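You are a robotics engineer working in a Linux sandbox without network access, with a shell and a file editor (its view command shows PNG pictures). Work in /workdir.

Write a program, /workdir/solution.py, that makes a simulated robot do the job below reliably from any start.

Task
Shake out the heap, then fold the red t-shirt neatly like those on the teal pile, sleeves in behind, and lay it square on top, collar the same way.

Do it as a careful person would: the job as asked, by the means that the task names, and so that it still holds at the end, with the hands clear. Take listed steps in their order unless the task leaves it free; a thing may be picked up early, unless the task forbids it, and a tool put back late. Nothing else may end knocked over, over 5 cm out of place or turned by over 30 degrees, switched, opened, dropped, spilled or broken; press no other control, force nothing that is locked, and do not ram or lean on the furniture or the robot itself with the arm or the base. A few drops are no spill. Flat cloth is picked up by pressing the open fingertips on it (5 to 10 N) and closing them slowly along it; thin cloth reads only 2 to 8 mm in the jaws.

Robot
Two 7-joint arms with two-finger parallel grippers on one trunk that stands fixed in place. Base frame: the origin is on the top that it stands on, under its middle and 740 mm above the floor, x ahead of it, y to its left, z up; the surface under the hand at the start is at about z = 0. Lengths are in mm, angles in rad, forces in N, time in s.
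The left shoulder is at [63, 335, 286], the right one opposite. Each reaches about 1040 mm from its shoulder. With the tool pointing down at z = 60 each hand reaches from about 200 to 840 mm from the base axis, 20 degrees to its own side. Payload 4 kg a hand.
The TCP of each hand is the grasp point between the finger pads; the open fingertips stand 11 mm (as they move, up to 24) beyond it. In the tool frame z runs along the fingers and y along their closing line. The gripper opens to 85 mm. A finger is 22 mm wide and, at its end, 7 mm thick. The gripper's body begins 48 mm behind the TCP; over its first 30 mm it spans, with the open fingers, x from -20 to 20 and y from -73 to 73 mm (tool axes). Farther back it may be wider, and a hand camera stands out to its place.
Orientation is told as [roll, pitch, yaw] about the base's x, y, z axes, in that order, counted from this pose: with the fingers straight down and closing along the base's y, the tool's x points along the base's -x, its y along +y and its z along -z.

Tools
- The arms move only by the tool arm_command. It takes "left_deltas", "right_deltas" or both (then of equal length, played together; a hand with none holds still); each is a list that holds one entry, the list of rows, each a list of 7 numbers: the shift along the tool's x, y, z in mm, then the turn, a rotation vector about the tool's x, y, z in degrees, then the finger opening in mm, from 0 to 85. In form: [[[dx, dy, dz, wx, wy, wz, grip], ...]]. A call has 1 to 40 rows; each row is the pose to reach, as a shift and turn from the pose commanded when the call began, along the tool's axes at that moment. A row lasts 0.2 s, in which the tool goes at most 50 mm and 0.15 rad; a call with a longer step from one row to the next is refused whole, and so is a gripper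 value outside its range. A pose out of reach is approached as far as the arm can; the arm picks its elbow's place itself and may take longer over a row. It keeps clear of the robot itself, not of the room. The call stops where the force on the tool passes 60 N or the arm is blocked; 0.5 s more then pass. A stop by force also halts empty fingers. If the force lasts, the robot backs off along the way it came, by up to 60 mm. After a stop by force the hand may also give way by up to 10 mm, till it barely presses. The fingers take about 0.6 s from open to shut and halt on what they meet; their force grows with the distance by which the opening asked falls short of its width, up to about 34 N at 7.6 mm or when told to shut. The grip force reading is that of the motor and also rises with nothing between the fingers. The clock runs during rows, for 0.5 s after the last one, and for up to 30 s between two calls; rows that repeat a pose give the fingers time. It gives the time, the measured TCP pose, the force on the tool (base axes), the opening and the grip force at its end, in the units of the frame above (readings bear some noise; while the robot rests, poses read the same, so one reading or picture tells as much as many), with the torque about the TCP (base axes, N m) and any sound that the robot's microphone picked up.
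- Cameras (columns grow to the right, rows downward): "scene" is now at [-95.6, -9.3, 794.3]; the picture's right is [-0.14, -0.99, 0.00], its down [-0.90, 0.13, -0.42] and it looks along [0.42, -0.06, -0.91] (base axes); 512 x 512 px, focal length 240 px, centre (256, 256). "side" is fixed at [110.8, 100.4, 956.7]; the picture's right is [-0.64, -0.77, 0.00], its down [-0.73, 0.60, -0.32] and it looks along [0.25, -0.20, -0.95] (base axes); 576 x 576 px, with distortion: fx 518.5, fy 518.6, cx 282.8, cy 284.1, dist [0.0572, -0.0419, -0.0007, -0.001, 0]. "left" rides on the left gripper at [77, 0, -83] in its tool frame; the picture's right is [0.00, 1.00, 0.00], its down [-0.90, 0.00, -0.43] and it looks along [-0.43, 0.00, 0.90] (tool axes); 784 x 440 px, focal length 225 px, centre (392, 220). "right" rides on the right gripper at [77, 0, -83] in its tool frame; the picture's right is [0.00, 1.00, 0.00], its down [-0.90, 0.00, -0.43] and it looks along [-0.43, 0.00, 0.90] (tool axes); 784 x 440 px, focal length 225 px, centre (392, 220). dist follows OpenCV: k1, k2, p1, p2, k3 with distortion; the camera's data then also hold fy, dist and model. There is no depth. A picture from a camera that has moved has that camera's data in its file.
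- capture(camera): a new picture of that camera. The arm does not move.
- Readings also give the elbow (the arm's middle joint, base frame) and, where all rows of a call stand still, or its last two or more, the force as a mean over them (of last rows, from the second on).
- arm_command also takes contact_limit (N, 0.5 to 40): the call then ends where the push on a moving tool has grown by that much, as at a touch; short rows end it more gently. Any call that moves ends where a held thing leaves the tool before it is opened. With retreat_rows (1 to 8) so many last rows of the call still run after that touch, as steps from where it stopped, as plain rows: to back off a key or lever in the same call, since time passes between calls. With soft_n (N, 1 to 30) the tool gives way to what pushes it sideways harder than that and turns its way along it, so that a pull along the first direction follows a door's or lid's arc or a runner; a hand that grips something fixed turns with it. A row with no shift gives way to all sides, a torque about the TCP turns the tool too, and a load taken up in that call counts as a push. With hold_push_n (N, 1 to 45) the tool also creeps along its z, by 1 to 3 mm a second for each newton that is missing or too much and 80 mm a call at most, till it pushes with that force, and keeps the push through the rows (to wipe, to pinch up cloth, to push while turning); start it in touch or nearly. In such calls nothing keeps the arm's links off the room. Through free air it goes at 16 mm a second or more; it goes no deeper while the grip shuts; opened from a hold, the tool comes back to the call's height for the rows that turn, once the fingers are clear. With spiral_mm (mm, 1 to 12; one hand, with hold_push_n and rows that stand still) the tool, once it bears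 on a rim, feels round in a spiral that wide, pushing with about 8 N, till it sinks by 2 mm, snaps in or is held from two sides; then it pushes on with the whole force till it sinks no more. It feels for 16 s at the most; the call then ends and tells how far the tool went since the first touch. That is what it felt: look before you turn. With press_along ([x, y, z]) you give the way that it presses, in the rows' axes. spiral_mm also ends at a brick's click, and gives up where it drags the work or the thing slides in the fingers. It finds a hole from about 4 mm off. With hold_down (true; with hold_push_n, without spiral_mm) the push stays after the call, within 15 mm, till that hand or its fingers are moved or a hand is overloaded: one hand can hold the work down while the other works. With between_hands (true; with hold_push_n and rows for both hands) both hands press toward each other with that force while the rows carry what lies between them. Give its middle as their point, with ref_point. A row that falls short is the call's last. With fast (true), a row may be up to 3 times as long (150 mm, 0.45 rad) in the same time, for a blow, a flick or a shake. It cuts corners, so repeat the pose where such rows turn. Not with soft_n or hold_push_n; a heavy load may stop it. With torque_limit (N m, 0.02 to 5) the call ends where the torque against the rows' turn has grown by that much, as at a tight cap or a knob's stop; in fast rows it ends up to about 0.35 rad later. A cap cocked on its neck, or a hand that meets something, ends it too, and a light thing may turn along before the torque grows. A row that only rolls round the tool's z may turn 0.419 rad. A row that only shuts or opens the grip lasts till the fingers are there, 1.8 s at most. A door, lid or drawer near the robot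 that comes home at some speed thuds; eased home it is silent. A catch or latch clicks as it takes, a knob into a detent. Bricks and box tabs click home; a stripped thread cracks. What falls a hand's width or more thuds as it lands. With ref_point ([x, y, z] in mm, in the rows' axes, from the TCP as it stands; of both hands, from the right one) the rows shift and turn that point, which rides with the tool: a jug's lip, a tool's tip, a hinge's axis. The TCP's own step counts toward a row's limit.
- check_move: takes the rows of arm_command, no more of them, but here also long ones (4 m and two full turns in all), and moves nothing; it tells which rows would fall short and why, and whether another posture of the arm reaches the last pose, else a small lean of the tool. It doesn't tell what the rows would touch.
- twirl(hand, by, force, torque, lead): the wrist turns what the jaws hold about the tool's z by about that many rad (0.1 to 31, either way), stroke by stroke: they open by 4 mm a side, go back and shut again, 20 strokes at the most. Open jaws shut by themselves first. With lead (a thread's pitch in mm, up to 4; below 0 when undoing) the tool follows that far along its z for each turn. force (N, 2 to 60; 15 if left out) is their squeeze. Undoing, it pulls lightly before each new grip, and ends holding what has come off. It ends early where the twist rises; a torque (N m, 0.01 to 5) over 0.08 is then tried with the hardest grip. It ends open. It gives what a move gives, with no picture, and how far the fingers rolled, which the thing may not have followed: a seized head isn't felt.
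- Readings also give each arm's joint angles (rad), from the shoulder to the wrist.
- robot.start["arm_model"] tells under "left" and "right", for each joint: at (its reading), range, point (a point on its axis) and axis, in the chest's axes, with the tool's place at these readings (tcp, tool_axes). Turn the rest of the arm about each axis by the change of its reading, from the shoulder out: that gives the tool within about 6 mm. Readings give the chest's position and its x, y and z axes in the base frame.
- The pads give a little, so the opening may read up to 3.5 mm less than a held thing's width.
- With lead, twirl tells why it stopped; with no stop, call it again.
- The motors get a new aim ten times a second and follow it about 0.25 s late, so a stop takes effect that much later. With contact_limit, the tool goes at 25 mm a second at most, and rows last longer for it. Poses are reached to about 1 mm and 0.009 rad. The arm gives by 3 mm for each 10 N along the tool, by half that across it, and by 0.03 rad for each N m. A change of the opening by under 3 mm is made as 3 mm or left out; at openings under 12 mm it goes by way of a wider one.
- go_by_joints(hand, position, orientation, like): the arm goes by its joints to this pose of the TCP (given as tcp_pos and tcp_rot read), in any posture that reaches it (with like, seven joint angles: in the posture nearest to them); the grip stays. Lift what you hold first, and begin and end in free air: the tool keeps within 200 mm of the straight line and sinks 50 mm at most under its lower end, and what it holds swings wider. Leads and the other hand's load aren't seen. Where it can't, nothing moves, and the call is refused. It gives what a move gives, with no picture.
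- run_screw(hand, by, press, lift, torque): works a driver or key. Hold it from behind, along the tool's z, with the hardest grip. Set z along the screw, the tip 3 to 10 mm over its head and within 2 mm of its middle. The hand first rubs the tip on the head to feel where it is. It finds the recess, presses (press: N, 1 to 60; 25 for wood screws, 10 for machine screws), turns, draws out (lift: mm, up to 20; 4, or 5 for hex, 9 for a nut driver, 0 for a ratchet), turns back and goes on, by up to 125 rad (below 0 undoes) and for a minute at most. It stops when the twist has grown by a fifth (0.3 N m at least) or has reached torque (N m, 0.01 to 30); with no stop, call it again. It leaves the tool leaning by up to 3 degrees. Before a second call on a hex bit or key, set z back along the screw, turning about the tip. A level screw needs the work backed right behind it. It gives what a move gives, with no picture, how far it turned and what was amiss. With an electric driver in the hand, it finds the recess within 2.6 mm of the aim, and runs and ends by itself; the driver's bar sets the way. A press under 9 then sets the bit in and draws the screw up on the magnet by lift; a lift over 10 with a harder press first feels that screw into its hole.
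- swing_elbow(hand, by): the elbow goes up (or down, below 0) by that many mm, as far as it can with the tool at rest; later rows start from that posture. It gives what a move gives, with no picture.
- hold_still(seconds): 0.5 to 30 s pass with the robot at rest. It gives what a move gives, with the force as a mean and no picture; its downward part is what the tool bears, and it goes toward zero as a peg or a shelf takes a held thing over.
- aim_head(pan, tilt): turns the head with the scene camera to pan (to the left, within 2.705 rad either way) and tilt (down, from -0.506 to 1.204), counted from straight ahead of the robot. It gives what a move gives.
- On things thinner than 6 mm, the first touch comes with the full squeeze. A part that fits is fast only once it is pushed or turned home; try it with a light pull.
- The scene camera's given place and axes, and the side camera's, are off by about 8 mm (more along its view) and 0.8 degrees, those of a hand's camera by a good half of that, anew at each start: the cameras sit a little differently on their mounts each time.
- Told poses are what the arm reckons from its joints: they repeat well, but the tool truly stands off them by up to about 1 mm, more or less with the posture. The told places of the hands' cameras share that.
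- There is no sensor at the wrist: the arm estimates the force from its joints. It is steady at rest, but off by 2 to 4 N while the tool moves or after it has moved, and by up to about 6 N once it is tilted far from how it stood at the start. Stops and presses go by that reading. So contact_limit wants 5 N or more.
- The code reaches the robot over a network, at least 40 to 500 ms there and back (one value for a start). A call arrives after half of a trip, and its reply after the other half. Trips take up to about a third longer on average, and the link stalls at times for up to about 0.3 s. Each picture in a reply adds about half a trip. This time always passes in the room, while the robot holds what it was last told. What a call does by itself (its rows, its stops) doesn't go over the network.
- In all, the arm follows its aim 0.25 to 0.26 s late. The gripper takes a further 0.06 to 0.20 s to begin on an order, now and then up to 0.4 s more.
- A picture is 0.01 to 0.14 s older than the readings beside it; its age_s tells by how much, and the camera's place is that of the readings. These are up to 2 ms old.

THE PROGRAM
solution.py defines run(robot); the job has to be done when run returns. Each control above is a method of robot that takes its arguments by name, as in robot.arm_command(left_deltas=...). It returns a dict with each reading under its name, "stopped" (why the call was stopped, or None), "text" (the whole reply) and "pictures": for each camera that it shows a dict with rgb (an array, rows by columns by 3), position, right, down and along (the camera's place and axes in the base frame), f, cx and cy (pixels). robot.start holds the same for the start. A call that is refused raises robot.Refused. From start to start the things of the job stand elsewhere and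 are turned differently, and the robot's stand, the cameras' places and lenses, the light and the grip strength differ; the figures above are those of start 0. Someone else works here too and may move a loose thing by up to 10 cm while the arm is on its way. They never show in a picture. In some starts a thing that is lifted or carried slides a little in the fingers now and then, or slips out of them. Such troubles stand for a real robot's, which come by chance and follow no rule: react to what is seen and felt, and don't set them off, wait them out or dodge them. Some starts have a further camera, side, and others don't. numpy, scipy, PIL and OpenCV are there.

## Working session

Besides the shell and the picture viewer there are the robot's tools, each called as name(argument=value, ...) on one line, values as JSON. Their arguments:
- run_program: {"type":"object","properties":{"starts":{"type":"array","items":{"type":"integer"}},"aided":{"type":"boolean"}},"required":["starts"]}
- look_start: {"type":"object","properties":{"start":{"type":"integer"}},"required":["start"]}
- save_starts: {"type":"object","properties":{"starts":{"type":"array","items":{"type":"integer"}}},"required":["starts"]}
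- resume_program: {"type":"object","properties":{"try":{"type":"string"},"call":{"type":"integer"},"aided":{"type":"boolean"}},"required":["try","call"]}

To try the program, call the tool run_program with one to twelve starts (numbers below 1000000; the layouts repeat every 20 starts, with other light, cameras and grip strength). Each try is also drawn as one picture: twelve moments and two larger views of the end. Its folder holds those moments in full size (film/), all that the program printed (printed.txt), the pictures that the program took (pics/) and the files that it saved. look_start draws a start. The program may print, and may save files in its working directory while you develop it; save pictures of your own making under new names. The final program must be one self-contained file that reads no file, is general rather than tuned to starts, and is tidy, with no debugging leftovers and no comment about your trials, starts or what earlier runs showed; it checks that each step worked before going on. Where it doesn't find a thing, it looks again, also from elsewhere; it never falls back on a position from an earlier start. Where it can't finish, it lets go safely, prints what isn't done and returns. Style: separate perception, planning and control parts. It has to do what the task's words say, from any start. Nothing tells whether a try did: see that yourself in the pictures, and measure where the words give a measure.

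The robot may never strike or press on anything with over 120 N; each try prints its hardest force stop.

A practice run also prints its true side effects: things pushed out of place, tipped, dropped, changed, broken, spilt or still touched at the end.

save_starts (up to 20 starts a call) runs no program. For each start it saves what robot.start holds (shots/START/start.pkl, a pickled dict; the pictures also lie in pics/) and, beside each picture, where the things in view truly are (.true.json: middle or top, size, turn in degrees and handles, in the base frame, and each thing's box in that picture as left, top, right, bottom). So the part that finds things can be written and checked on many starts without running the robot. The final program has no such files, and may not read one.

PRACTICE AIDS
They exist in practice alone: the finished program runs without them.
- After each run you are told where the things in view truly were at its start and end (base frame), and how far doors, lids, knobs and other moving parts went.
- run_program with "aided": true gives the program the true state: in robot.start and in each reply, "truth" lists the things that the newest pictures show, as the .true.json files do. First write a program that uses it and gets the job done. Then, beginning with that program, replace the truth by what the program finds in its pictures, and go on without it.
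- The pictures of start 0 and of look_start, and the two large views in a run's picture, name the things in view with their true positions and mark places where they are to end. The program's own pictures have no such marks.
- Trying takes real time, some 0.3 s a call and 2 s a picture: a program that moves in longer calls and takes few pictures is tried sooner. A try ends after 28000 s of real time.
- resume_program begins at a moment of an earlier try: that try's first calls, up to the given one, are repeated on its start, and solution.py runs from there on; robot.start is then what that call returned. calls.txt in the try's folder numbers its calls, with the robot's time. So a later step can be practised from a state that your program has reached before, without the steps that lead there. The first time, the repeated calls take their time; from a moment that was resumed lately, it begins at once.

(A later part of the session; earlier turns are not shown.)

```bash
cd /workdir/dev/v4; cat c_arms.py
```

```text
# ======================================================================================================================
# Planning: the arms
# ======================================================================================================================

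HANDS = ('left', 'right')
SHOULDER = {'left': np.array([62., 332., 286.]), 'right': np.array([62., -332., 286.])}
UPPER_ARM, FOREARM, HAND_LENGTH, TIP, HOVER = 421., 314., 309.5, 24., 120.
CAMERA = np.array([77., 0, -83.])
PARK = {'left': np.array([470., 470., 210., .3, 0, 0]), 'right': np.array([470., -470., 210., -.3, 0, 0])}
HAND_BALLS = np.array([(0, 0, -250, 45), (0, 0, -190, 45), (0, 0, -130, 42), (0, 0, -10, 20), (0, 35, -75, 30),
                       (0, -35, -75, 30), (77, 0, -90, 25), (55, 0, -175, 40)], float)
HAND_CORNERS = np.array([(x, side * y, z) for x in (-20, 20) for side in SIDES for y, z in ((25, 24), (45, -10), (73, -48))])
RADII = np.r_[[50.] * 9, [45.] * 5, HAND_BALLS[:, 3]]
SWIVELS = np.array([-1.3, -.9, -.6, -.3, 0, .3, .6, 1])
LEANS = np.array(list(itertools.product((-.6, -.45, -.3, -.2, -.1, 0, .1, .2, .3, .45, .6, .8, 1), (-.35, -.2, -.1, 0, .1, .2, .35))))
LEAN_CHANGE = 12 * ((LEANS[:, None] - LEANS) ** 2).sum(-1)

Motion = namedtuple('Motion', 'paths postures marks cost')


def stance(point, z, yaw, lean=(0, 0)):
    return np.array([point[0], point[1], z, yaw, lean[0], lean[1]], float)


def tool_pose(stances):
    flat = np.asarray(stances, float).reshape(-1, 6)
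    zero = np.zeros(len(flat))
    turn = Rotation.from_rotvec(np.c_[flat[:, 5], -flat[:, 4], zero]) * Rotation.from_rotvec(np.c_[zero, zero, flat[:, 3]])
    axes = (turn.as_matrix() * [1, -1, -1]).reshape(np.shape(stances)[:-1] + (3, 3))
    return np.asarray(stances)[..., :3] - TIP * axes[..., 2], axes


def outward(hand, stances):
    return azimuth(stances[..., :2] - SHOULDER[hand][:2])


def cover(hand, elbow, wrist, tcp, axes):
    """Spheres that cover an arm, and their distance from the robot's post and from the arm's own base."""
    shoulder, elbow, wrist = SHOULDER[hand], elbow[..., None, :], wrist[..., None, :]
    balls = np.concatenate([shoulder * [[1, 1, .3], [1, 1, .65]] + 0 * elbow,
                            shoulder + (elbow - shoulder) * np.linspace(0, 1, 7)[:, None],
                            elbow + (wrist - elbow) * np.linspace(.2, 1, 5)[:, None],
                            tcp[..., None, :] + HAND_BALLS[:, :3] @ np.swapaxes(axes, -1, -2)], -2).astype(np.float32)
    post = (norm(balls[..., :2] - [15, 0]) - RADII - 45).min(-1)
    return balls, np.minimum(post, gap(balls[..., -6:, :], balls[..., :4, :], RADII[-6:], RADII[:4]))


def arm_balls(hand, stances):
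    """The spheres of an arm with its elbow straight up, and its margin to its limits in mm."""
    tcp, axes = tool_pose(stances)
    shoulder = SHOULDER[hand]
    wrist = tcp - HAND_LENGTH * axes[..., 2]
    offset = wrist - shoulder
    span = norm(offset)
    held = np.clip(span, 120, UPPER_ARM + FOREARM - 1)
    rise = (np.arctan2(offset[..., 2], norm(offset[..., :2]))
            + np.arccos((UPPER_ARM ** 2 + held ** 2 - FOREARM ** 2) / (2 * UPPER_ARM * held)))[..., None]
    elbow = shoulder + UPPER_ARM * np.concatenate([unit(offset[..., :2]) * np.cos(rise), np.sin(rise)], -1)
    bend = np.arccos(np.clip((unit(wrist - elbow) * axes[..., 2]).sum(-1), -1, 1))
    ahead = (offset[..., :2] * unit(tcp[..., :2] - shoulder[:2])).sum(-1)
    roll = np.abs(stances[..., 3] - outward(hand, wrist))
    balls, room = cover(hand, elbow, wrist, tcp, axes)
    floor = (balls[..., -4:, 2] - RADII[-4:]).min(-1) - np.minimum(stances[..., 2], PILE_HEIGHT) + 10
    return balls, np.minimum.reduce([span - 245, 732 - span, (2.03 - bend) * 250, ahead - 100, room, floor, (3. - roll) * 100])


def gap(first, second, first_radii=RADII, second_radii=RADII):
    squares = (first ** 2).sum(-1)[..., :, None] + (second ** 2).sum(-1)[..., None, :] - 2 * first @ np.swapaxes(second, -1, -2)
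    return (np.sqrt(np.abs(squares)) - (first_radii[:, None] + second_radii).astype(np.float32)).min((-1, -2))


class Chain:
    """One arm's seven joints; its methods take stacks of postures."""

    def __init__(self, hand, start):
        model, chest = start['arm_model'][hand], np.array(start['chest position'])
        self.hand, self.zero, self.limits = hand, np.array(model['at']), np.array(model['range']).T
        self.points, self.spins = np.array(model['point']) + chest, unit(np.array(model['axis']))
        self.tcp, self.axes = model['tcp'] + chest, np.transpose(model['tool_axes'])

    def forward(self, angles):
        shape = angles.shape[:-1]
        joints = Rotation.from_rotvec((self.spins * (angles - self.zero)[..., None]).reshape(-1, 3)).as_matrix()
        turn, shift, places, ways = np.broadcast_to(np.eye(3), shape + (3, 3)), 0, [], []
        for point, spin, joint in zip(self.points, self.spins, np.moveaxis(joints.reshape(shape + (7, 3, 3)), -3, 0)):
            places.append(turn @ point + shift)
            ways.append(turn @ spin)
            turn = turn @ joint
            shift = places[-1] - turn @ point
        return turn @ self.tcp + shift, turn @ self.axes, np.stack(places, -2), np.stack(ways, -2)

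    def step(self, angles, tcp, axes, free=1.):
        """The least joint motion toward a tool pose, which is how the arm itself follows its rows."""
        reached, turned, places, ways = self.forward(angles)
        error = np.c_[(tcp - reached) / 500, Rotation.from_matrix(axes @ np.swapaxes(turned, 1, 2)).as_rotvec()]
        columns = np.concatenate([np.cross(ways, reached[:, None] - places) / 500, ways], 2) * np.reshape(free, (-1, 1))
        change = (columns @ np.linalg.solve(np.swapaxes(columns, 1, 2) @ columns + 1e-5 * np.eye(6), error[..., None]))[..., 0]
        return angles + change * np.minimum(1, .35 / (np.abs(change).max(1, keepdims=True) + 1e-9))

    def postures(self, goal, swivels=SWIVELS):
        """Elbow-up postures that reach a stance, one for each angle of the third joint."""
        tcp, axes = tool_pose(goal)
        angles = np.tile([outward(self.hand, goal) * self.spins[0, 2], .6, 0, 1.4, 0, 1.1, 0], (len(swivels), 1))
        home = self.forward(angles[0])[1]
        roll = goal[3] - outward(self.hand, goal) - wrap(azimuth(home[:, 0]) - outward(self.hand, goal))
        angles[:, 6] = roll * self.spins[6] @ self.axes[:, 2] * -1
        for share in np.clip(np.arange(-5, 13) / 8, 0, 1):
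            angles[:, 2] = share * np.asarray(swivels)
            angles = self.step(angles, tcp, axes, np.arange(7) != 2)
        return angles

    def track(self, angles, path):
        trace = []
        for tcp, axes in zip(*tool_pose(path)):
            angles = self.step(self.step(angles, tcp, axes), tcp, axes)
            trace.append(angles)
        return np.stack(trace, 1)

    def body(self, angles):
        tcp, axes, places, _ = self.forward(angles)
        balls, room = cover(self.hand, places[..., 3, :], places[..., 5, :], tcp, axes)
        slack = np.minimum(angles - self.limits[0], self.limits[1] - angles).min(-1)
        return balls, np.minimum(room, 250 * slack), tcp


class LeanChoice:
    """The ways in which one hand may lean off a path, with the cheapest smooth choice among them."""

    def __init__(self, hand, path, firmness, pinching):
        radial = heading(outward(hand, path))[:, None]
        self.options = np.repeat(path[:, None], len(LEANS), 1)
        self.options[..., 4:] += radial * LEANS[:, :1] + across(radial) * LEANS[:, 1:]
        self.balls, self.margins = arm_balls(hand, self.options)
        self.effort = firmness[:, None] * (LEANS ** 2).sum(1)
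        if pinching:
            sideways = np.abs((self.options[0, :, 4:] - path[0, 4:]) @ across(heading(path[0, 3])))
            self.effort[0] += 400 * sideways ** 2
            self.margins[0] = np.minimum(self.margins[0], 200 * np.minimum(.36 - sideways, .7 - norm(self.options[0, :, 4:])))

    def choose(self, obstacle=None):
        margins = self.margins if obstacle is None else np.minimum(self.margins, gap(self.balls, obstacle[:, None]))
        costs = self.effort + (np.maximum(40 - margins, 0) / 12) ** 2 + np.maximum(12 - margins, 0)
        total, steps = costs[0], []
        for cost in costs[1:]:
            through = total + LEAN_CHANGE
            steps.append(through.argmin(1))
            total = through.min(1) + cost
        picks = [total.argmin()]
        for step in steps[::-1]:
            picks.append(step[picks[-1]])
        chosen = (np.arange(len(costs)), picks[::-1])
        self.path, self.body, self.cost = self.options[chosen], self.balls[chosen], total.min()
        return self


def lean_to_reach(hand, stances):
    return LeanChoice(hand, stances, np.ones(len(stances)), False).choose().path


def densify(paths, step=45., with_marks=False):
    counts = 1
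    for path in paths.values():
        change = np.diff(path, axis=0)
        length = np.maximum(norm(np.diff(tool_pose(path)[0], axis=0)), norm(change[:, :3]))
        counts = np.maximum(counts, np.ceil(np.maximum(length, norm(change[:, 3:]) * 335) / step).astype(int))
    times = np.concatenate([[0]] + [leg + np.arange(1, n + 1) / n for leg, n in enumerate(counts)])
    rows = {hand: np.stack([np.interp(times, np.arange(len(path)), column) for column in path.T], 1)
            for hand, path in paths.items()}
    return (rows, np.r_[0, np.cumsum(counts)]) if with_marks else rows


def choose_postures(chains, paths, approach_room):
    """The first postures that leave the arms most room along their paths, and that room in mm."""
    paths = densify({hand: paths.get(hand, PARK[hand] + 0 * next(iter(paths.values()))) for hand in HANDS}, 60)
    firsts, bodies, margins = [], [], []
    for hand, path in paths.items():
        trace = chains[hand].track(chains[hand].postures(path[0], SWIVELS if np.ptp(path, axis=0).any() else [0.]), path)
        balls, room, tcp = chains[hand].body(trace)
        firsts.append(trace[:, 0])
        bodies.append(balls)
        margins.append(np.where(norm(tcp - tool_pose(path)[0]) < 3, room, -50).min(1))
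    between = gap(bodies[0][:, None], bodies[1])
    between = np.minimum(between.min(-1), between[..., 0] - approach_room)
    room = np.minimum(np.minimum(margins[0][:, None], margins[1]), between)
    score = np.minimum(room, 45) + .2 * np.minimum(between, 70) - 2 * (firsts[0][:, 2:3] ** 2 + firsts[1][:, 2] ** 2)
    pair = np.unravel_index(score.argmax(), score.shape)
    return {hand: first[pick] for hand, first, pick in zip(HANDS, firsts, pair)}, room[pair]


def assign_hands(chains, tracks, approach_room):
    """Gives each track a hand, a way round, a lean and an elbow; the paths begin and end at hovering height."""
    rows, marks = densify(dict(enumerate(np.array(tracks, float))), 100, True)
    firmness = np.where(rows[0][:, 2] < 90, 8., 3.)
    choices = {}
    for hand, (index, path) in itertools.product(HANDS, rows.items()):
        roll = path[:, 3] - outward(hand, path)
        middle = np.floor((roll.max() + roll.min()) / 2 / PI)
        choices[hand, index] = [LeanChoice(hand, path - [0, 0, 0, PI * flips, 0, 0], firmness, True).choose()
                                for flips in (middle, middle + 1) if np.abs(roll - PI * flips).max() < 3.1]
    teams = [(sum(arm.cost for arm in team), order, team)
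             for order in itertools.permutations(HANDS, len(rows))
             for team in itertools.product(*(choices[hand, index] for index, hand in enumerate(order)))]
    best = Motion(None, None, None, np.inf)
    for bound, order, team in sorted(teams, key=lambda item: item[0]):
        if bound >= best.cost:
            break
        for arm in team:
            arm.choose()
        if len(team) == 2 and gap(team[0].body, team[1].body).min() < 40:
            for turn in (0, 1, 0, 1):
                team[turn].choose(team[1 - turn].body)
        cost = sum(arm.cost + .05 * np.abs(arm.path[:, 3] - outward(hand, arm.path)).max() for hand, arm in zip(order, team))
        if cost < min(best.cost, 400):
            paths = {hand: np.vstack([hover(arm.path[0]), arm.path, hover(arm.path[-1])]) for hand, arm in zip(order, team)}
            postures, margin = choose_postures(chains, paths, approach_room)
            cost += (max(30 - margin, 0) / 4) ** 2
            if margin > -5 and cost < best.cost:
                best = Motion(paths, postures, marks + 1, cost)
    return best


def hover(spot):
    return np.r_[spot[:2], max(spot[2] + 60, HOVER), spot[3:]]


def plan_travel(chains, now, goals):
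    """The orders in which the arms may go from their postures to the goals, by way of their parking places if need be.
    Those come first in which they pass clear of each other and, above all, do not stop close to each other."""
    left, right = (('left', 'goal'),), (('right', 'goal'),)
    park_left, park_right = (('left', 'park'),), (('right', 'park'),)
    places = {hand: {'goal': goals[hand], 'park': (PARK[hand], chains[hand].postures(PARK[hand], [0.])[0])} for hand in HANDS}
    options = []
    for stages in (left + right, right + left, park_right + left + right, park_left + right + left,
                   park_left + park_right + left + right, park_right + park_left + right + left):
        at, moves, cost = dict(now), [], 0.
        for hand, name in stages:
            goal, angles = places[hand][name]
            if np.abs(angles - at[hand]).max() > .05:
                other = HANDS[hand == 'left']
                gaps = gap(chains[hand].body(np.linspace(at[hand], angles, 16))[0], chains[other].body(at[other])[0])
                cost += 3 + 4 * max(27 - gaps[-1], 0)
                if gaps.min() < min(gaps[0], gaps[-1]) - 3:
                    cost += max(30 - gaps.min(), 0)
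                moves.append((hand, goal, angles))
                at[hand] = angles
        options.append((cost, moves))
    return [moves for _, moves in sorted(options, key=lambda option: option[0])]


def viewpoint(centre, height):
    """The hand and the stance that best put a hand's camera at a height above a point."""
    options = {}
    for hand in HANDS:
        yaw = outward(hand, centre)
        goal = stance(centre, 0, yaw, .2 * heading(yaw))
        tcp, axes = tool_pose(goal)
        goal[:3] += np.r_[centre, height] - tcp - axes @ CAMERA
        options[hand] = LeanChoice(hand, goal[None], np.full(1, 5.), False).choose()
    hand = min(HANDS, key=lambda name: options[name].cost + norm(centre - SHOULDER[name][:2]) / 1e3)
    return hand, options[hand].path[0]
```

```bash
cd /workdir/dev/v4; cat d_gestures.py
```

```text
# ======================================================================================================================
# Planning: the gestures
# ======================================================================================================================

SPOTS = np.array(list(itertools.product(np.arange(200., 660., 20.), np.arange(-400., 420., 20.), np.radians(np.arange(0, 360, 15)))))
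ROBOT_FEET, WORKPLACE = np.array([(35., 0.), (60., 330.), (60., -330.)]), np.array([420., 0.])
SLIDE_PROFILE = np.array([(0, 56), (25, 70), (70, 102), (130, 127), (190, 112), (250, 85), (330, 70)], float)
FOLD_LOSS, TRAIL = 8., 105.

# One track of stances for each hand, from the pinch to the release, and where the shirt is to lie afterwards. The hands
# move on by `ease` while their fingers open, and then by `sweep` with the fingers open.
Gesture = namedtuple('Gesture', 'name tracks centre angle opening thickness push shake_at step ease sweep cost',
                     defaults=(35., 7., 7., None, 45., 0., 0., 0.))
Plan = namedtuple('Plan', 'gesture motion cost')


def carry(grips, goals, turn, trail, hang, yaws, lead, drag, end_lean):
    """Tracks that lift cloth till it hangs free and lay it down again, so that it trails from the goals."""
    start, end = grips.mean(0), goals.mean(0)
    lifted, above = start + lead * hang / 2, end + trail * (hang + drag)
    steps = [(start, 0, 0, 0), (start + (lifted - start) * .3, .4 * hang, 0, 0), (lifted, .9 * hang, .15, 0),
             ((lifted + above) / 2, hang + 20, .6, 0), (above, hang + 20, 1, 0),
             (end + trail * (.85 * hang + .7 * drag), .82 * hang, 1, 0),
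             (end + trail * (.5 * hang + .4 * drag), .4 * hang + 5, 1, .4),
             (end + trail * .18 * hang, .06 * hang + 14, 1, 1), (end, 14, 1, 1)]
    firsts, lasts = local(np.r_[start, 0], grips), local(np.r_[end, turn], goals)
    return np.array([[stance(place((*middle, turn * share), first + (last - first) * share), z, yaw + turn * share,
                             trail * end_lean * lean) for middle, z, share, lean in steps]
                     for first, last, yaw in zip(firsts, lasts, yaws)])


def turn_over(grips, goals, yaws, end_heights, rise, end_lean):
    """Tracks that turn a part of the cloth over like a page."""
    return np.array([[stance(grip + way * (1 - np.cos(phase)) / 2, (rise * norm(way) / 2 + 8) * np.sin(phase) + z * phase / PI,
                             yaw, -unit(way) * end_lean * phase / PI) for phase in np.linspace(0, PI, 9)]
                     for grip, way, yaw, z in zip(grips, goals - grips, yaws, end_heights)])


def slide_route(start, end, run_up):
    """The frames that a bundle's leading edge passes as it swings into line with the pile and runs up to it, and a
    cost for the ways in which that strains the bundle."""
    first, gate = shifted(start, (0, -TRAIL)), shifted(end, (0, -TRAIL - run_up), start[2] + wrap(end[2] - start[2]) - end[2])
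    tails = np.linspace(first, gate, 5)
    aside, ahead = np.array([local((here + there) / 2, there[:2]) * 2 for here, there in zip(tails, tails[1:])]).T
    cost = (np.abs(aside).sum() / 60) ** 2 + (np.maximum(-ahead, 0).sum() / 12) ** 2 + 4 * (gate[2] - first[2]) ** 2
    straight = [shifted(gate, (0, run_up - rest)) for rest in SLIDE_PROFILE[::-1, 0] if rest < run_up]
    return np.array([shifted(tail, (0, TRAIL)) for tail in (*tails, *straight)]), cost


def strain(hand, points):
    """A rough cost of pinching at points with a hand."""
    reach, other = norm(points - SHOULDER[hand][:2]), norm(points - SHOULDER[hand][:2] * [1, -1])
    excess = np.maximum([(290 - reach) / 20, (reach - 680) / 25, (200 - norm(points)) / 15, (200 - other) / 15], 0)
    return ((reach - 470) / 180) ** 2 + (excess ** 2).sum(0)


def pair_strain(*pairs):
    """A rough cost of taking two pinches through several pairs of points."""
    def cost(left, right):
        return strain('left', left) + strain('right', right) + (np.maximum(right[..., 1] - left[..., 1] - 40, 0) / 40) ** 2
    return np.minimum(*(sum(cost(pair[..., first, :], pair[..., 1 - first, :]) for pair in pairs) for first in (0, 1)))


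def rectangle(half_width, first, last):
    return np.array([(half_width, first), (half_width, last), (-half_width, last), (-half_width, first)], float)


def model_sheet(frame, corners):
    return Sheet(place(frame, even_steps(np.vstack([corners, corners[:1]]), CELL)), frame)


class Planner:
    """Chooses where to pinch the shirt and where to lay it. After a miss it pinches farther in and leaves more room."""

    def __init__(self, chains, table, pile):
        self.chains, self.table, self.pile = chains, table, pile
        self.misses = 0

    def room(self, points):
        feet = norm(points[..., None, :] - ROBOT_FEET).min(-1) - 70
        return np.minimum.reduce([-self.table.distance(points), self.pile.distance(points), feet])

    def crowding(self, points, margin=25.):
        return ((np.maximum(margin - self.room(points), 0) / 4) ** 2).mean(-1)

    def brushing(self, tracks):
        """A cost for the cloth that hangs between carrying hands sweeping over the pile."""
        below = np.linspace(tracks[0, 2:6, :2], tracks[-1, 2:6, :2], 3)
        return ((np.maximum(50 - self.pile.distance(below), 0) / 25) ** 2).sum()

    def clearance(self, paths):
        """How near the hands come to the pile."""
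        tcp, axes = tool_pose(np.vstack(list(densify(paths).values())))
        corners = tcp[:, None] + HAND_CORNERS @ np.swapaxes(axes, 1, 2)
        return np.maximum(self.pile.distance(corners[..., :2]), corners[..., 2] - PILE_HEIGHT).min()

    def ground(self, points):
        return np.where(self.pile.distance(points) < 0, PILE_HEIGHT, 0.)

    def spots(self, footprint, grips, goals, later_pairs, count):
        """The best frames for laying cloth with a footprint, unlike one another, each with a rough cost."""
        frames = SPOTS[self.room(SPOTS[:, :2]) > 40]
        middle = (footprint.min(0) + footprint.max(0)) / 2
        frames[:, :2] = place(frames, -middle)
        rim = even_steps(np.vstack([footprint, footprint[:1]]), 50)
        costs = self.crowding(place(frames[:, None], np.vstack([rim, (rim[::3] + middle) / 2])))
        costs += pair_strain(place(frames[:, None], goals), *grips)
        costs += sum(pair_strain(place(frames[:, None], pair)) for pair in later_pairs)
        costs += ((np.maximum(90 - self.pile.distance(place(frames[:, None], goals)), 0) / 12) ** 2).sum(1)
        centres, found = place(frames, middle), []
        costs += (norm(centres - WORKPLACE) / 110) ** 2
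        for _ in range(count):
            best = costs.argmin()
            found.append((costs[best], frames[best]))
            costs[(norm(centres - centres[best]) < 110) & (np.abs(wrap(frames[:, 2] - frames[best, 2])) < .5)] = np.inf
        return found

    def plan(self, gesture):
        tracks = gesture.tracks.copy()
        grips = tracks[:, 0, :2]
        if (self.table.distance(grips) > 0).any() or (np.abs(self.pile.distance(grips)) < 28).any():
            return Plan(gesture, None, np.inf)
        tracks[:, 0, 2] = self.ground(grips)
        withdrawn = tracks[:, -1:].copy()
        withdrawn[..., :3] -= (3 if gesture.sweep else 40) * tool_pose(withdrawn)[1][..., 2]
        withdrawn[..., :2] += (gesture.ease + gesture.sweep) * unit(tracks[:, -1:, :2] - tracks[:, -2:-1, :2])
        motion = assign_hands(self.chains, np.concatenate([tracks, withdrawn], 1), 20 + 15 * self.misses)
        if motion.paths and gesture.name != 'stack' and not self.ground(grips).any():
            clearance = self.clearance(motion.paths)
            motion = motion._replace(cost=motion.cost + (max(25 - clearance, 0) / 3) ** 2 if clearance > 4 else np.inf)
        brink = ((np.maximum(40 + self.table.distance(grips), 0) / 4) ** 2).sum()
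        return Plan(gesture, motion, motion.cost + gesture.cost + brink)

    def cheapest(self, gestures, sequel=lambda gesture: ()):
        """The plan for the gesture that costs least together with the steps that are to follow it, or None."""
        best, least = None, np.inf
        for gesture in sorted(gestures, key=lambda option: option.cost):
            if gesture.cost + 3 >= least:
                break
            plan = self.plan(gesture)
            total = plan.cost
            for options in sequel(gesture):
                if total < least:
                    later = self.cheapest(options)
                    total += min(later.cost, 500) if later else 500
            if total < least:
                best, least = plan, total
        return best

    def drawings(self, grip, yaw, name='draw'):
        """Lifting the shirt by one point, shaking it and laying it down at its full length."""
        line = np.array([(0, -250), (0, 250)], float)
        for cost, frame in self.spots(rectangle(60, -260, 270), (), line, (), 6):
            top = place(frame, (0, -200))
            track = [stance(grip, 0, yaw), stance(grip + (top - grip) * .25, 200, yaw)]
            track += [stance(place(frame, (0, along)), z, yaw) for along, z in ((-200, 510), (-160, 450), (30, 190), (200, 45), (260, 14))]
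            yield Gesture(name, np.array([track]), frame[:2], frame[2], shake_at=2, cost=cost)

    def layings(self, name, grips, angle, yaws, hang, faces=(1,), spread=185., lead=.6):
        """Lifting the shirt by two points, shaking it and laying it down, with the other face up where a face is -1."""
        half = norm(grips[0] - grips[1]) / 2 + 2
        footprint = np.array([(max(half + 20, spread), -30), (spread, hang), (-spread, hang), (-max(half + 20, spread), -30)])
        later = np.array([[(130, hang - 30), (-130, hang - 30)], [(0, 20), (0, hang - 20)]])
        for face in faces:
            goals = np.array([(face * half, 0), (-face * half, 0)])
            for cost, frame in self.spots(footprint, (grips,), goals, later, 8 // len(faces)):
                turn = wrap(frame[2] + PI * (face < 0) - angle)
                tracks = carry(grips, place(frame, goals), turn, heading(frame[2]), hang, yaws, heading(angle) * lead, 10, .5)
                yield Gesture(name, tracks, place(frame, (0, hang / 2)), frame[2], shake_at=4, cost=cost + self.brushing(tracks))

    def by_ends(self, shape, inset):
        grips, yaws = map(np.array, zip(*(shape.step_inside(tip, inset) for tip in shape.ends())))
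        return self.layings('stretch', grips, azimuth(grips[0] - grips[1]) - PI / 2, yaws, 290, (1, -1), 120, 0)

    def by_corners(self, shape, inset):
        """By the corner that lies farthest from the line between its ends, and by the end that is its neighbour."""
        ends, corners = shape.ends(), shape.corners()
        apex = corners[(shape.offset(corners) * (self.pile.distance(corners) > 30)).argmax()]
        grips = np.array([shape.step_inside(tip, inset)[0] for tip in (apex, ends[np.abs(norm(ends - apex) - 330).argmin()])])
        if across(grips[1] - grips[0]) @ (shape.centre - grips[0]) < 0:
            grips = grips[::-1]
        angle = azimuth(across(grips[1] - grips[0]))
        return self.layings('corners', grips, angle, [angle + PI / 2] * 2, 440)

    def by_shoulders(self, shape, collar, inset):
        sheet = Sheet(shape.outline, collar)
        grips = np.array([(a, sheet.top(a) + inset - 2) for a in SIDES * 128])
        if grips[:, 1].max() > 110 or min(sheet.rim[:, 0].max(), -sheet.rim[:, 0].min()) < 140:
            return []
        return self.layings('spread', place(collar, grips), collar[2], collar[2] - SIDES * .35, 440 - grips[:, 1].mean())

    def by_hem(self, shape, hem, inset):
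        sheet = Sheet(shape.outline, hem)
        grips = place(hem, [(a, sheet.top(a) + inset - 2) for a in (side * (sheet.side(side, 20, 70) - 24) for side in SIDES)])
        name, face = ('turn', -1) if shape.emblem is None else ('hem', 1)
        return self.layings(name, grips, hem[2], [hem[2] + PI / 2] * 2, 425, (face,))

    def opening_moves(self, shape, history, inset):
        """The kinds of gesture that may open the shirt further, the most promising first."""
        names = [None, None] + [gesture.name for gesture in history]
        share, collar, hem, cuff, tips = shape.area / SHIRT_AREA, shape.collar(), shape.hem(), shape.cuff(), shape.corners()
        drawn = [name in ('draw', 'sleeve') for name in names]
        if drawn[-1] and norm(np.subtract(*shape.ends())) > 340:
            yield self.by_ends(shape, inset)
        if share > .45 and any(drawn[-7:]):
            if hem is not None and (names[-1] == 'spread' or (share > .8 and shape.emblem is None)):
                yield self.by_hem(shape, hem, inset)
            if collar is not None and names[-2:] != ['spread'] * 2:
                yield self.by_shoulders(shape, collar, inset)
            if hem is not None and names[-1] not in ('hem', 'turn'):
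                yield self.by_hem(shape, hem, inset)
        if share > .4 and cuff is not None and 'sleeve' not in names[-2:]:
            yield self.drawings(place(cuff, (0, inset + 4)), cuff[2], 'sleeve')
        if names[-1] in ('stretch', 'spread') and shape.offset(tips).max() > 110:
            yield self.by_corners(shape, inset)
        if drawn[-1]:
            tips = tips[np.argsort(-norm(tips - history[-1].tracks[0, -1, :2]))]
        elif names[-1]:
            tips = tips[np.argsort(-shape.offset(tips))]
        elif collar is not None:
            yield self.drawings(place(collar, (0, 14 + inset)), collar[2] + PI / 2)
        for tip in (*tips, shape.points[np.abs(self.pile.distance(shape.points)).argmax()]):
            yield self.drawings(*shape.step_inside(tip, inset + 4))

    def open_further(self, shape, history):
        fallback = None
        for gestures in self.opening_moves(shape, history, 16 + 6 * self.misses):
            plan = self.cheapest(gestures)
            if plan and plan.motion.cost < (25 if len(plan.motion.paths) == 1 else 150):
                return plan
            fallback = min(filter(None, (fallback, plan)), key=lambda option: option.cost, default=None)
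        return fallback

    def fold_first_side(self, sheet):
        """Lifts the shirt along one side's fold and lays it down on its face, so that this side falls on its back."""
        half, length, gestures, sequels = FOLDED_WIDTH / 2, sheet.length, [], {}
        for side in SIDES:
            a = side * (half + FOLD_LOSS)
            points = np.array([(a, sheet.top(a) + 22), (a, sheet.bottom(a) - 20)])
            grips, goals = place(sheet.frame, points), points * [-1, 1] + [(0, -2), (0, 2)]
            footprint = np.array([(-half, 0), (-half, length), (158, length), (158, 195), (205, 190), (240, 110), (140, 35)]) * [side, 1]
            later = np.array([[(225, 125), (143, length - 20)], [(70, 35), (-70, 35)], [(70, length - 25), (-70, length - 25)]]) * [side, 1]
            for cost, frame in self.spots(footprint, (grips,), goals, later, 10):
                tracks = carry(grips, place(frame, goals), wrap(frame[2] - sheet.angle), side * across(heading(frame[2])), 345,
                               [sheet.angle] * 2, -side * across(heading(sheet.angle)) * .1, 30, .6)
                cost += self.brushing(tracks)
                gestures.append(Gesture('first side', tracks, place(frame, (side * 60, length / 2)), frame[2], cost=cost))
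                sequels[id(gestures[-1])] = (frame, footprint)
        return self.cheapest(gestures, lambda gesture: self.later_steps(*sequels[id(gesture)]))

    def later_steps(self, frame, footprint):
        strip = model_sheet(frame, rectangle(FOLDED_WIDTH / 2, 0, SHIRT_LENGTH - 10))
        yield self.slides(model_sheet(shifted(frame, (0, SHIRT_LENGTH), PI), rectangle(FOLDED_WIDTH / 2, 0, FOLDED_LENGTH)))
        yield self.second_side_folds(model_sheet(frame, footprint))
        yield self.cross_folds(strip)

    def second_side_folds(self, sheet):
        """Turns the sleeve and the hem's corner of the other side over onto the back."""
        side, angle = sheet.wider_side(), sheet.angle
        sleeve = sheet.rim[(sheet.rim[:, 1] > 60) & (sheet.rim[:, 1] < 215)] * [side, 1]
        upper = sleeve[(sleeve @ [1, -.3]).argmax()]
        cuff = sleeve[sleeve[:, 0] > upper[0] - 65]
        along = unit(cuff[(cuff @ [1, 1.2]).argmax()] - upper + [0, 1])
        corner = sheet.side(side, -70, -20) - 14
        grips = np.array([upper + along * 24 + across(along) * 10, (corner, sheet.bottom(side * (corner - 11)) - 18)])
        folds = FOLDED_WIDTH + FOLD_LOSS - np.array([sheet.side(-side, 100, 160), sheet.side(-side, -80, -25)])
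        goals = np.c_[2 * folds - grips[:, 0] + [22, 8], grips[:, 1]]
        tracks = turn_over(place(sheet.frame, grips * [side, 1]), place(sheet.frame, goals * [side, 1]),
                           [angle + side * .5, angle], [20, 12], .75, .6)
        return [Gesture('second side', tracks, sheet.centre, angle, opening=28.)]

    def cross_folds(self, sheet):
        """Turns the collar half over onto the hem half."""
        offsets = SIDES * (sheet.width(45, 80) / 2 - 21)
        grips = np.array([(a, sheet.top(a) + 19 + 4 * self.misses) for a in offsets + sheet.middle(45, 80)])
        goals = np.c_[grips[:, 0] - sheet.middle(45, 110) + sheet.middle(-90, -25), 2 * FOLDED_LENGTH - 1 - grips[:, 1]]
        tracks = turn_over(place(sheet.frame, grips), place(sheet.frame, goals), [sheet.angle + PI / 2] * 2, [28, 28], .8, .5)
        tracks[:, 0, 4:] = .1 * heading(sheet.angle)
        return [Gesture('cross fold', tracks, place(sheet.frame, (0, sheet.length * .76)), sheet.angle + PI, 40., 8., step=32., sweep=50.)]

    def slides(self, sheet, tilt=0.):
        """Draws the bundle by one long edge over the table and up onto the pile. The pinch near the collar lies far
        enough down to take the hem underneath with it. The aim allows for the pile's top shirt being drawn along a
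        little, and for hands that tilt along the edge on their way, which shifts and turns the bundle."""
        levels = np.clip(2 * sheet.length - 370, 64, 92), sheet.length - 28
        for side, run_up in itertools.product(SIDES, (190, 260, 330)):
            points = np.array([(side * (sheet.edge(side, level - 12, level + 12).max() - 19), level) for level in levels])
            middle = points.mean(0)
            start = shifted(sheet.frame, middle, side * PI / 2)
            target = shifted(self.pile.frame, (side * 4, -4))
            end = shifted(target, middle - [side * 11, sheet.length / 2 + 12 * tilt], side * (PI / 2 - .02 - .11 * tilt))
            frames, cost = slide_route(start, end, run_up)
            remaining = np.r_[0, np.cumsum(norm(np.diff(frames[::-1, :2], axis=0)))][::-1]
            heights = np.r_[0, 42, np.interp(remaining[1:], *SLIDE_PROFILE.T)]
            tracks = np.array([[stance(place(frame, grip), z, frame[2] - side * PI / 2, heading(frame[2]) * (-.1 if z > 50 else -.22))
                                for frame, z in zip([start, *frames], heights)]
                               for grip in local(start, place(sheet.frame, points))])
            cost += self.crowding(place(frames[1:5, None], rectangle(sheet.length / 2, -150, -20)).reshape(-1, 2), 5)
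            yield Gesture('stack', tracks, target[:2], target[2], 56., 16., 9.5, step=20., ease=21., cost=cost)

    def fold_second_side(self, sheet):
        return self.cheapest(self.second_side_folds(sheet))

    def fold_across(self, sheet):
        return self.cheapest(self.cross_folds(sheet))

    def stack(self, sheet):
        """The slide whose aim best allows for the tilt that its own motion gives the hands."""
        fits = []
        for allowed in np.arange(-.3, 1.1, .15):
            plan = self.cheapest(self.slides(sheet, allowed))
            if plan:
                tilt = sum(path[plan.motion.marks[-2], 4:] @ heading(plan.gesture.angle) - path[1, 4:] @ heading(sheet.angle)
                           for path in plan.motion.paths.values())
                fits.append((abs(tilt - allowed) + plan.cost / 200, plan))
        return best_fit(fits, np.inf)
```

```bash
cd /workdir/dev/v4; cat e_control.py f_task.py; cat debug.py; cat verify.py; cat t_rel.py
```

```text
# ======================================================================================================================
# Control
# ======================================================================================================================

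DOWN = np.diag([-1., 1., -1.])
UP = np.array([0, 0, 1., 0, 0, 0])
LEAST_THICKNESS = .6


class Arms:
    """Moves the arms, and raises Trouble where a move or a pinch fails."""

    def __init__(self, robot):
        self.robot, self.state = robot, robot.start
        self.chains = {hand: Chain(hand, robot.start) for hand in HANDS}
        self.opening = {hand: min(85., self.state[hand + '_grip_width']) for hand in HANDS}
        self.at = {hand: self.measured_stance(hand) for hand in HANDS}

    def measured(self, hand):
        turn = Rotation.from_euler('xyz', self.state[hand + '_tcp_rot']).as_matrix()
        return np.array(self.state[hand + '_tcp_pos'], float), turn @ DOWN

    def measured_stance(self, hand):
        tcp, axes = self.measured(hand)
        fingers = axes[:, 2]
        lean = unit(fingers[:2]) * np.arccos(np.clip(-fingers[2], -1, 1))
        yaw = azimuth(Rotation.from_rotvec([-lean[1], lean[0], 0]).apply(axes[:, 0]))
        tip = tcp + TIP * fingers
        return np.r_[tip, outward(hand, tip) + wrap(yaw - outward(hand, tip)), lean]

    def halt(self, hands):
        self.at.update({hand: self.measured_stance(hand) for hand in hands})
        raise Trouble(self.state['stopped'] or 'a hand fell short of its aim')

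    def go_by_joints(self, hand, goal, angles):
        tcp, axes = tool_pose(goal)
        self.state = self.robot.go_by_joints(hand=hand, position=tcp.tolist(), like=angles.tolist(),
                                             orientation=Rotation.from_matrix(axes @ DOWN).as_euler('xyz').tolist())
        self.at[hand] = goal.copy()
        if self.state['stopped'] or norm(self.measured(hand)[0] - tcp) > 15:
            self.halt([hand])

    def travel(self, goals, postures=None):
        """Takes the named hands to their stances through free air and parks the others."""
        goals = {**PARK, **goals}
        postures = postures or {hand: self.chains[hand].postures(goals[hand], [0.])[0] for hand in HANDS}
        for attempt in range(6):
            now = {hand: np.array(self.state[hand + '_joint angles']) for hand in HANDS}
            try:
                for move in plan_travel(self.chains, now, {hand: (goals[hand], postures[hand]) for hand in HANDS})[attempt]:
                    self.go_by_joints(*move)
                return
            except self.robot.Refused:
                continue
        raise Trouble('the arms found no clear way')

    def send(self, rows, opening=None, **options):
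        """Plays rows of stances, in as many calls as it takes."""
        count = len(next(iter(rows.values())))
        openings = {hand: np.broadcast_to(self.opening[hand] if opening is None else opening, count) for hand in rows}
        for first in range(0, count, 40):
            part, deltas = slice(first, first + 40), {}
            for hand, path in rows.items():
                (tcp, axes), (base, base_axes) = tool_pose(path[part]), tool_pose(self.at[hand])
                turns = np.degrees(Rotation.from_matrix(base_axes.T @ axes).as_rotvec())
                deltas[hand + '_deltas'] = [np.c_[(tcp - base) @ base_axes, turns, openings[hand][part]].tolist()]
            try:
                self.state = self.robot.arm_command(**deltas, **options)
            except self.robot.Refused as refusal:
                raise Trouble(str(refusal))
            astray = bool(self.state['stopped']) or 'out of reach' in self.state['text']
            for hand, path in rows.items():
                self.at[hand], self.opening[hand] = path[part][-1].copy(), float(openings[hand][part][-1])
                (tcp, axes), (aim, aim_axes) = self.measured(hand), tool_pose(self.at[hand])
                if 'hold_push_n' in options:
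                    self.at[hand][:3] += aim_axes[:, 2] * ((tcp - aim) @ aim_axes[:, 2] + 2)
                elif norm(tcp - aim) > 15 or Rotation.from_matrix(axes.T @ aim_axes).magnitude() > .1:
                    astray = True
                elif norm(np.array(self.state[hand + '_wrist_force'])) < 4:
                    self.at[hand][:3] += (tcp - aim) / 2
            if astray:
                self.halt(rows)

    def follow(self, paths, step=45., **options):
        rows = densify({hand: np.vstack([self.at[hand], path]) for hand, path in paths.items()}, step)
        self.send({hand: path[1:] for hand, path in rows.items()}, **options)

    def stay(self, hands, openings, **options):
        self.send({hand: np.array([self.at[hand]] * len(openings)) for hand in hands}, openings, **options)

    def check_hold(self, hands):
        if any(self.state[hand + '_grip_width'] < LEAST_THICKNESS for hand in hands):
            raise Trouble('the fingers hold no cloth')

    def pinch(self, spots, opening, thickness, push):
        """Presses the open fingertips on the cloth and closes them along it."""
        self.follow({hand: [spot + thickness * UP] for hand, spot in spots.items()}, 30, opening=opening)
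        self.stay(spots, [opening] * 2, hold_push_n=push)
        self.stay(spots, [opening, 0], hold_push_n=push)
        self.send({hand: self.at[hand] + np.outer([4, 5, 6], UP) for hand in spots})
        self.check_hold(spots)

    def release(self, ways, opening, ease):
        """Opens the fingers; hands that ease onward meanwhile do not push the cloth back with their rear fingers."""
        shares = np.array([.4, .7, 1, 1] if ease else [1., 1])
        self.send({hand: self.at[hand] + np.outer(ease * shares, np.r_[way, 0, 0, 0, 0]) for hand, way in ways.items()},
                  opening * shares)

    def perform(self, plan):
        gesture, (paths, postures, marks, _) = plan.gesture, plan.motion
        pause, last = marks[gesture.shake_at or 0], marks[-2]
        self.travel({hand: path[0] for hand, path in paths.items()}, postures)
        self.pinch({hand: path[1] for hand, path in paths.items()}, gesture.opening, gesture.thickness, gesture.push)
        if gesture.shake_at:
            self.follow({hand: path[2:pause + 1] for hand, path in paths.items()})
            swing = np.r_[unit(sum(path[last, :2] - path[pause, :2] for path in paths.values())), 0, 0, 0, 0]
            self.send({hand: path[pause] + np.outer([60, -10, 60, -10, 60, 0, 0], swing) for hand, path in paths.items()}, fast=True)
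            self.check_hold(paths)
        self.follow({hand: path[pause + 1:last + 1] for hand, path in paths.items()}, gesture.step)
        self.release({hand: unit(path[last, :2] - path[last - 1, :2]) for hand, path in paths.items()},
                     max(32., gesture.opening - 4), gesture.ease)
        self.follow({hand: path[last + 1:] for hand, path in paths.items()}, 25)

    def let_go(self, ground):
        """Lowers what the hands hold, opens them and lifts them clear."""
        def lower(hand):
            now = self.at[hand]
            if self.opening[hand] == 0 and self.state[hand + '_grip_width'] > LEAST_THICKNESS and now[2] > ground(now[:2]) + 45:
                return lean_to_reach(hand, stance(now, ground(now[:2]) + 40, now[3])[None])
            return now[None]

        for step in (lambda: self.follow({hand: lower(hand) for hand in HANDS}),
                     lambda: self.stay(HANDS, [40] * 3),
                     lambda: self.follow({hand: [self.at[hand] + max(0, 150 - self.at[hand][2]) * UP] for hand in HANDS})):
            try:
                step()
            except Trouble:
                continue

    def photograph(self, centre, height):
        """A picture from a hand's camera straight above a point."""
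        hand, goal = viewpoint(centre, height)
        self.travel({hand: goal})
        self.stay([hand], [85] * 2)
        return self.robot.capture(camera=hand)['pictures'][hand]


# ======================================================================================================================
# The job
# ======================================================================================================================

ROUNDS, SHAKES, ATTEMPTS = 5, 14, 3
LOOKOUTS = np.array([(400., 0.), (380., 330.), (380., -330.)])
PILE_LEVEL, ALIGNMENT = 30., 20.
SETBACKS = (Trouble, ValueError, IndexError)


class Job:
    def __init__(self, robot):
        self.robot, self.arms = robot, Arms(robot)
        self.table = self.planner = self.shirt = None
        self.undone = 'the shirt and the pile have not been found'

    def look_for(self, thing, centre, height, level):
        """Looks from above, and again from elsewhere, till all of a thing is seen: (its shape, the view)."""
        lookouts, found = list(LOOKOUTS), None
        for attempt in range(6):
            if centre is None and not lookouts:
                break
            centre = lookouts.pop(0) if centre is None else centre
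            try:
                view = View(self.arms.photograph(centre, min(height + 50 * attempt, 560)), level, self.table)
            except Trouble:
                self.arms.let_go(lambda point: PILE_HEIGHT)
                centre = None
                continue
            shape = thing(view)
            if shape:
                found = shape, view
                if attempt > 2 or not shape.cut_off and norm(shape.centre - centre) < 100:
                    break
            centre = shape.centre if shape else None
        if not found:
            raise Trouble(f'the {thing.__name__} is nowhere to be seen')
        return found

    def look_at_shirt(self, centre, height=510., level=4.):
        """Finds the shirt, and finds the pile anew if the same picture shows it out of its known place."""
        self.shirt, view = self.look_for(View.shirt, centre, height, level)
        teal = View(view.picture, PILE_LEVEL, self.table).pile()
        if self.planner and teal and (self.planner.pile.distance(teal.points) > 25).mean() > .1:
            self.update_pile(teal.centre)
        return view

    def look_at_pile(self, centre):
        shape, _ = self.look_for(View.pile, centre, 380., PILE_LEVEL)
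        return as_pile(shape), shape.centre

    def update_pile(self, centre):
        self.planner.pile = self.look_at_pile(centre)[0] or self.planner.pile
        return self.planner.pile

    def survey(self):
        """Finds the table, the pile and the heap."""
        picture = self.robot.start['pictures']['scene']
        scene = View(picture, 0.)
        self.table = find_table(scene)
        if self.table.size.min() < 600:
            self.arms.travel({})
            self.robot.aim_head(pan=0, tilt=1.1)
            picture = self.robot.capture(camera='scene')['pictures']['scene']
            scene = View(picture, 0.)
            self.table = find_table(scene)
        glimpse = View(picture, 20., self.table)
        heap, teal = glimpse.shirt(), glimpse.pile()
        centre = teal.centre if teal else None
        for offset in ((0, 0), (60, 0), (0, -60 * np.sign(centre[1] if teal else 1))):
            pile, centre = self.look_at_pile(centre if centre is None else centre + offset)
            if pile:
                break
        else:
            raise Trouble('the collar of the pile cannot be made out')
        self.table = find_table(scene, self.look_at_shirt(heap.centre if heap else None))
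        self.planner = Planner(self.arms.chains, self.table, pile)

    def attempt(self, plan):
        """Carries out a plan and tells whether that went well; lets go if it did not."""
        if plan is None:
            raise Trouble('the hands cannot reach the shirt')
        try:
            self.arms.perform(plan)
        except Trouble as trouble:
            print(f'Letting go ({plan.gesture.name}): {trouble}.')
            self.arms.let_go(self.planner.ground)
            self.planner.misses = (self.planner.misses + 1) % ATTEMPTS
            return False
        self.planner.misses = 0
        return True

    def shake_out(self):
        self.undone = 'the shirt is not shaken out, folded or laid on the pile'
        history = []
        for _ in range(SHAKES):
            plan = self.planner.open_further(self.shirt, history)
            self.look_at_shirt(plan.gesture.centre if self.attempt(plan) else self.shirt.centre)
            if not self.planner.misses:
                history.append(plan.gesture)
            sheet = as_flat(self.shirt)
            if sheet and plan.gesture.name in ('spread', 'hem'):
                return sheet
        raise Trouble('the shirt does not lie flat')

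    def fold(self, sheet, planning, before, after, height=510., level=4.):
        """Makes one fold and checks it; tries again as long as the shirt lies as it did before."""
        for _ in range(ATTEMPTS):
            plan = planning(sheet)
            done = self.attempt(plan)
            self.look_at_shirt(plan.gesture.centre if done else sheet.centre, height, level)
            folded = after(self.shirt, plan.gesture.angle)
            if folded:
                return folded
            sheet = before(self.shirt, sheet.angle)
            if not sheet:
                break
        raise Trouble('a fold did not come out neat')

    def stack(self, bundle):
        """Lays the bundle on the pile and checks it; tries again as long as it lies neatly beside the pile."""
        self.undone = 'the folded shirt does not lie square on the pile'
        for _ in range(ATTEMPTS):
            pile = self.update_pile(self.planner.pile.frame[:2])
            plan = self.planner.stack(bundle)
            if self.attempt(plan):
                view = self.look_at_shirt(plan.gesture.centre, 440., PILE_HEIGHT + 15)
                bundle, target = as_bundle(self.shirt, plan.gesture.angle), np.r_[plan.gesture.centre, plan.gesture.angle]
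                if bundle and misalignment(bundle, Box(target, pile.size), view) < ALIGNMENT:
                    return
                break
            self.look_at_shirt(bundle.centre, 400., 15.)
            bundle = as_bundle(self.shirt, bundle.angle)
            if not bundle or pile.distance(self.shirt.outline).min() < 0:
                break
        raise Trouble('the shirt did not stay neat and square')

    def fold_and_stack(self):
        sheet = self.shake_out()
        self.undone = 'the shirt is not folded neatly or laid on the pile'
        sheet = self.fold(sheet, self.planner.fold_first_side, as_flat, as_half)
        sheet = self.fold(sheet, self.planner.fold_second_side, as_half, as_strip)
        self.stack(self.fold(sheet, self.planner.fold_across, as_strip, as_bundle, 400., 15.))

    def carry_out(self):
        self.survey()
        for remaining in reversed(range(ROUNDS)):
            try:
                return self.fold_and_stack()
            except SETBACKS as trouble:
                if not remaining:
                    raise
                print(f'Starting over: {trouble}.')


def run(robot):
    job = Job(robot)
    try:
        job.carry_out()
        print('The red t-shirt lies folded on the pile.')
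    except SETBACKS as trouble:
        job.arms.let_go(lambda point: PILE_HEIGHT)
        print(f'Not done: {job.undone} ({trouble}).')


exec(open('/workdir/dev/v4/dbg.py').read())
import sys;sys.path[:0]=['/workdir/dev/v4','/workdir/dev']
from util import *
from built import *
import json
np.set_printoptions(suppress=True,precision=0)
run=sys.argv[1];T=eval(open(f'/workdir/tmp/true{run}.txt').read());ims=[]
for n,(x,y,yaw,red,neck) in T.items():
    f=sorted(glob.glob(f'/workdir/runs/{run}_start{n}/pics/*.png'))[-1];pic=json.load(open(f[:-3]+'json'));pic['rgb']=cv2.imread(f)[:,:,::-1].copy()
    fr=np.array([x,y,np.radians(yaw-90)]);tab=Box(np.array([x,y,0]),np.array([500.,500]))
    sh=View(pic,57.,tab).shirt();S=oblong(sh,fr[2]);b=S.box();P=Sheet(sh.outline,shifted(fr,(0,-114.5)))
    edges=np.array([P.side(1,40,-20)-94.5,P.side(-1,40,-20)-94.5,-P.rim[:,1].min(),P.length-229])
    cs=np.array(list(itertools.product((-.5,.5),repeat=2)));cor=np.abs(local(fr,place(b.frame,cs*b.size))-cs*[189,229]).max()
    print(n,'size',b.size,'edges out(+)/in(-)',edges,'worst corner %.0f'%cor,'turn %.0f deg'%np.degrees(wrap(S.angle-fr[2])),'sticks out %.0f'%S.overhang(),'| true middle',local(fr,red),'true neck',local(fr,neck))
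    I,J=np.meshgrid(np.arange(-160,160,.7),np.arange(-160,160,.7),indexing='ij');G=place(fr,np.dstack([J,I]))
    im=cv2.remap(pic['rgb'],(project(pic,np.dstack([G,np.full(I.shape,57.)]))-.5).astype(np.float32),None,cv2.INTER_CUBIC)[:,:,::-1].copy()
    c=int(160/.7);w,l=int(94.5/.7),int(114.5/.7);cv2.rectangle(im,(c-w,c-l),(c+w,c+l),(255,255,0),1)
    cv2.putText(im,str(n),(5,25),0,.9,(255,0,0),2);ims.append(im)
cv2.imwrite('/workdir/tmp/o.jpg',tile(ims,4),[cv2.IMWRITE_JPEG_QUALITY,88])
import sys;sys.path.insert(0,'/workdir/dev')
from util import *
import re
ims=[]
for d in sys.argv[1:]:
    d=glob.glob('/workdir/runs/'+d)[0];f=sorted(glob.glob(d+'/s[0-9]*.pkl'),key=lambda s:int(re.search(r's(\d+).pkl',s)[1]))[-1]
    st=pickle.load(open(f,'rb'));c=st['pile'][0][:2];a=st['pile'][0][2];u=np.array([np.cos(a),np.sin(a)]);v=np.array([-u[1],u[0]])
    I,J=np.meshgrid(np.arange(-150,150,.8),np.arange(-140,140,.8),indexing='ij');P=c+I[...,None]*u+J[...,None]*v
    im=cv2.remap(st['pic']['rgb'],(project(st['pic'],np.dstack([P,np.full(I.shape,57.)]))-.5).astype(np.float32),None,cv2.INTER_CUBIC)[:,:,::-1].copy()
    cv2.putText(im,'%s z%.0f'%(d.split('/')[-1],st['truth'].get('top_z',0)),(5,18),0,.6,(255,0,0),2);ims.append(im)
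    print(d[-11:],*[l.strip()[:110] for l in open(d+'/log.txt') if l.startswith(('VARIANT','MISAL'))])
cv2.imwrite('/workdir/tmp/o.jpg',tile(ims,5),[cv2.IMWRITE_JPEG_QUALITY,90])
```

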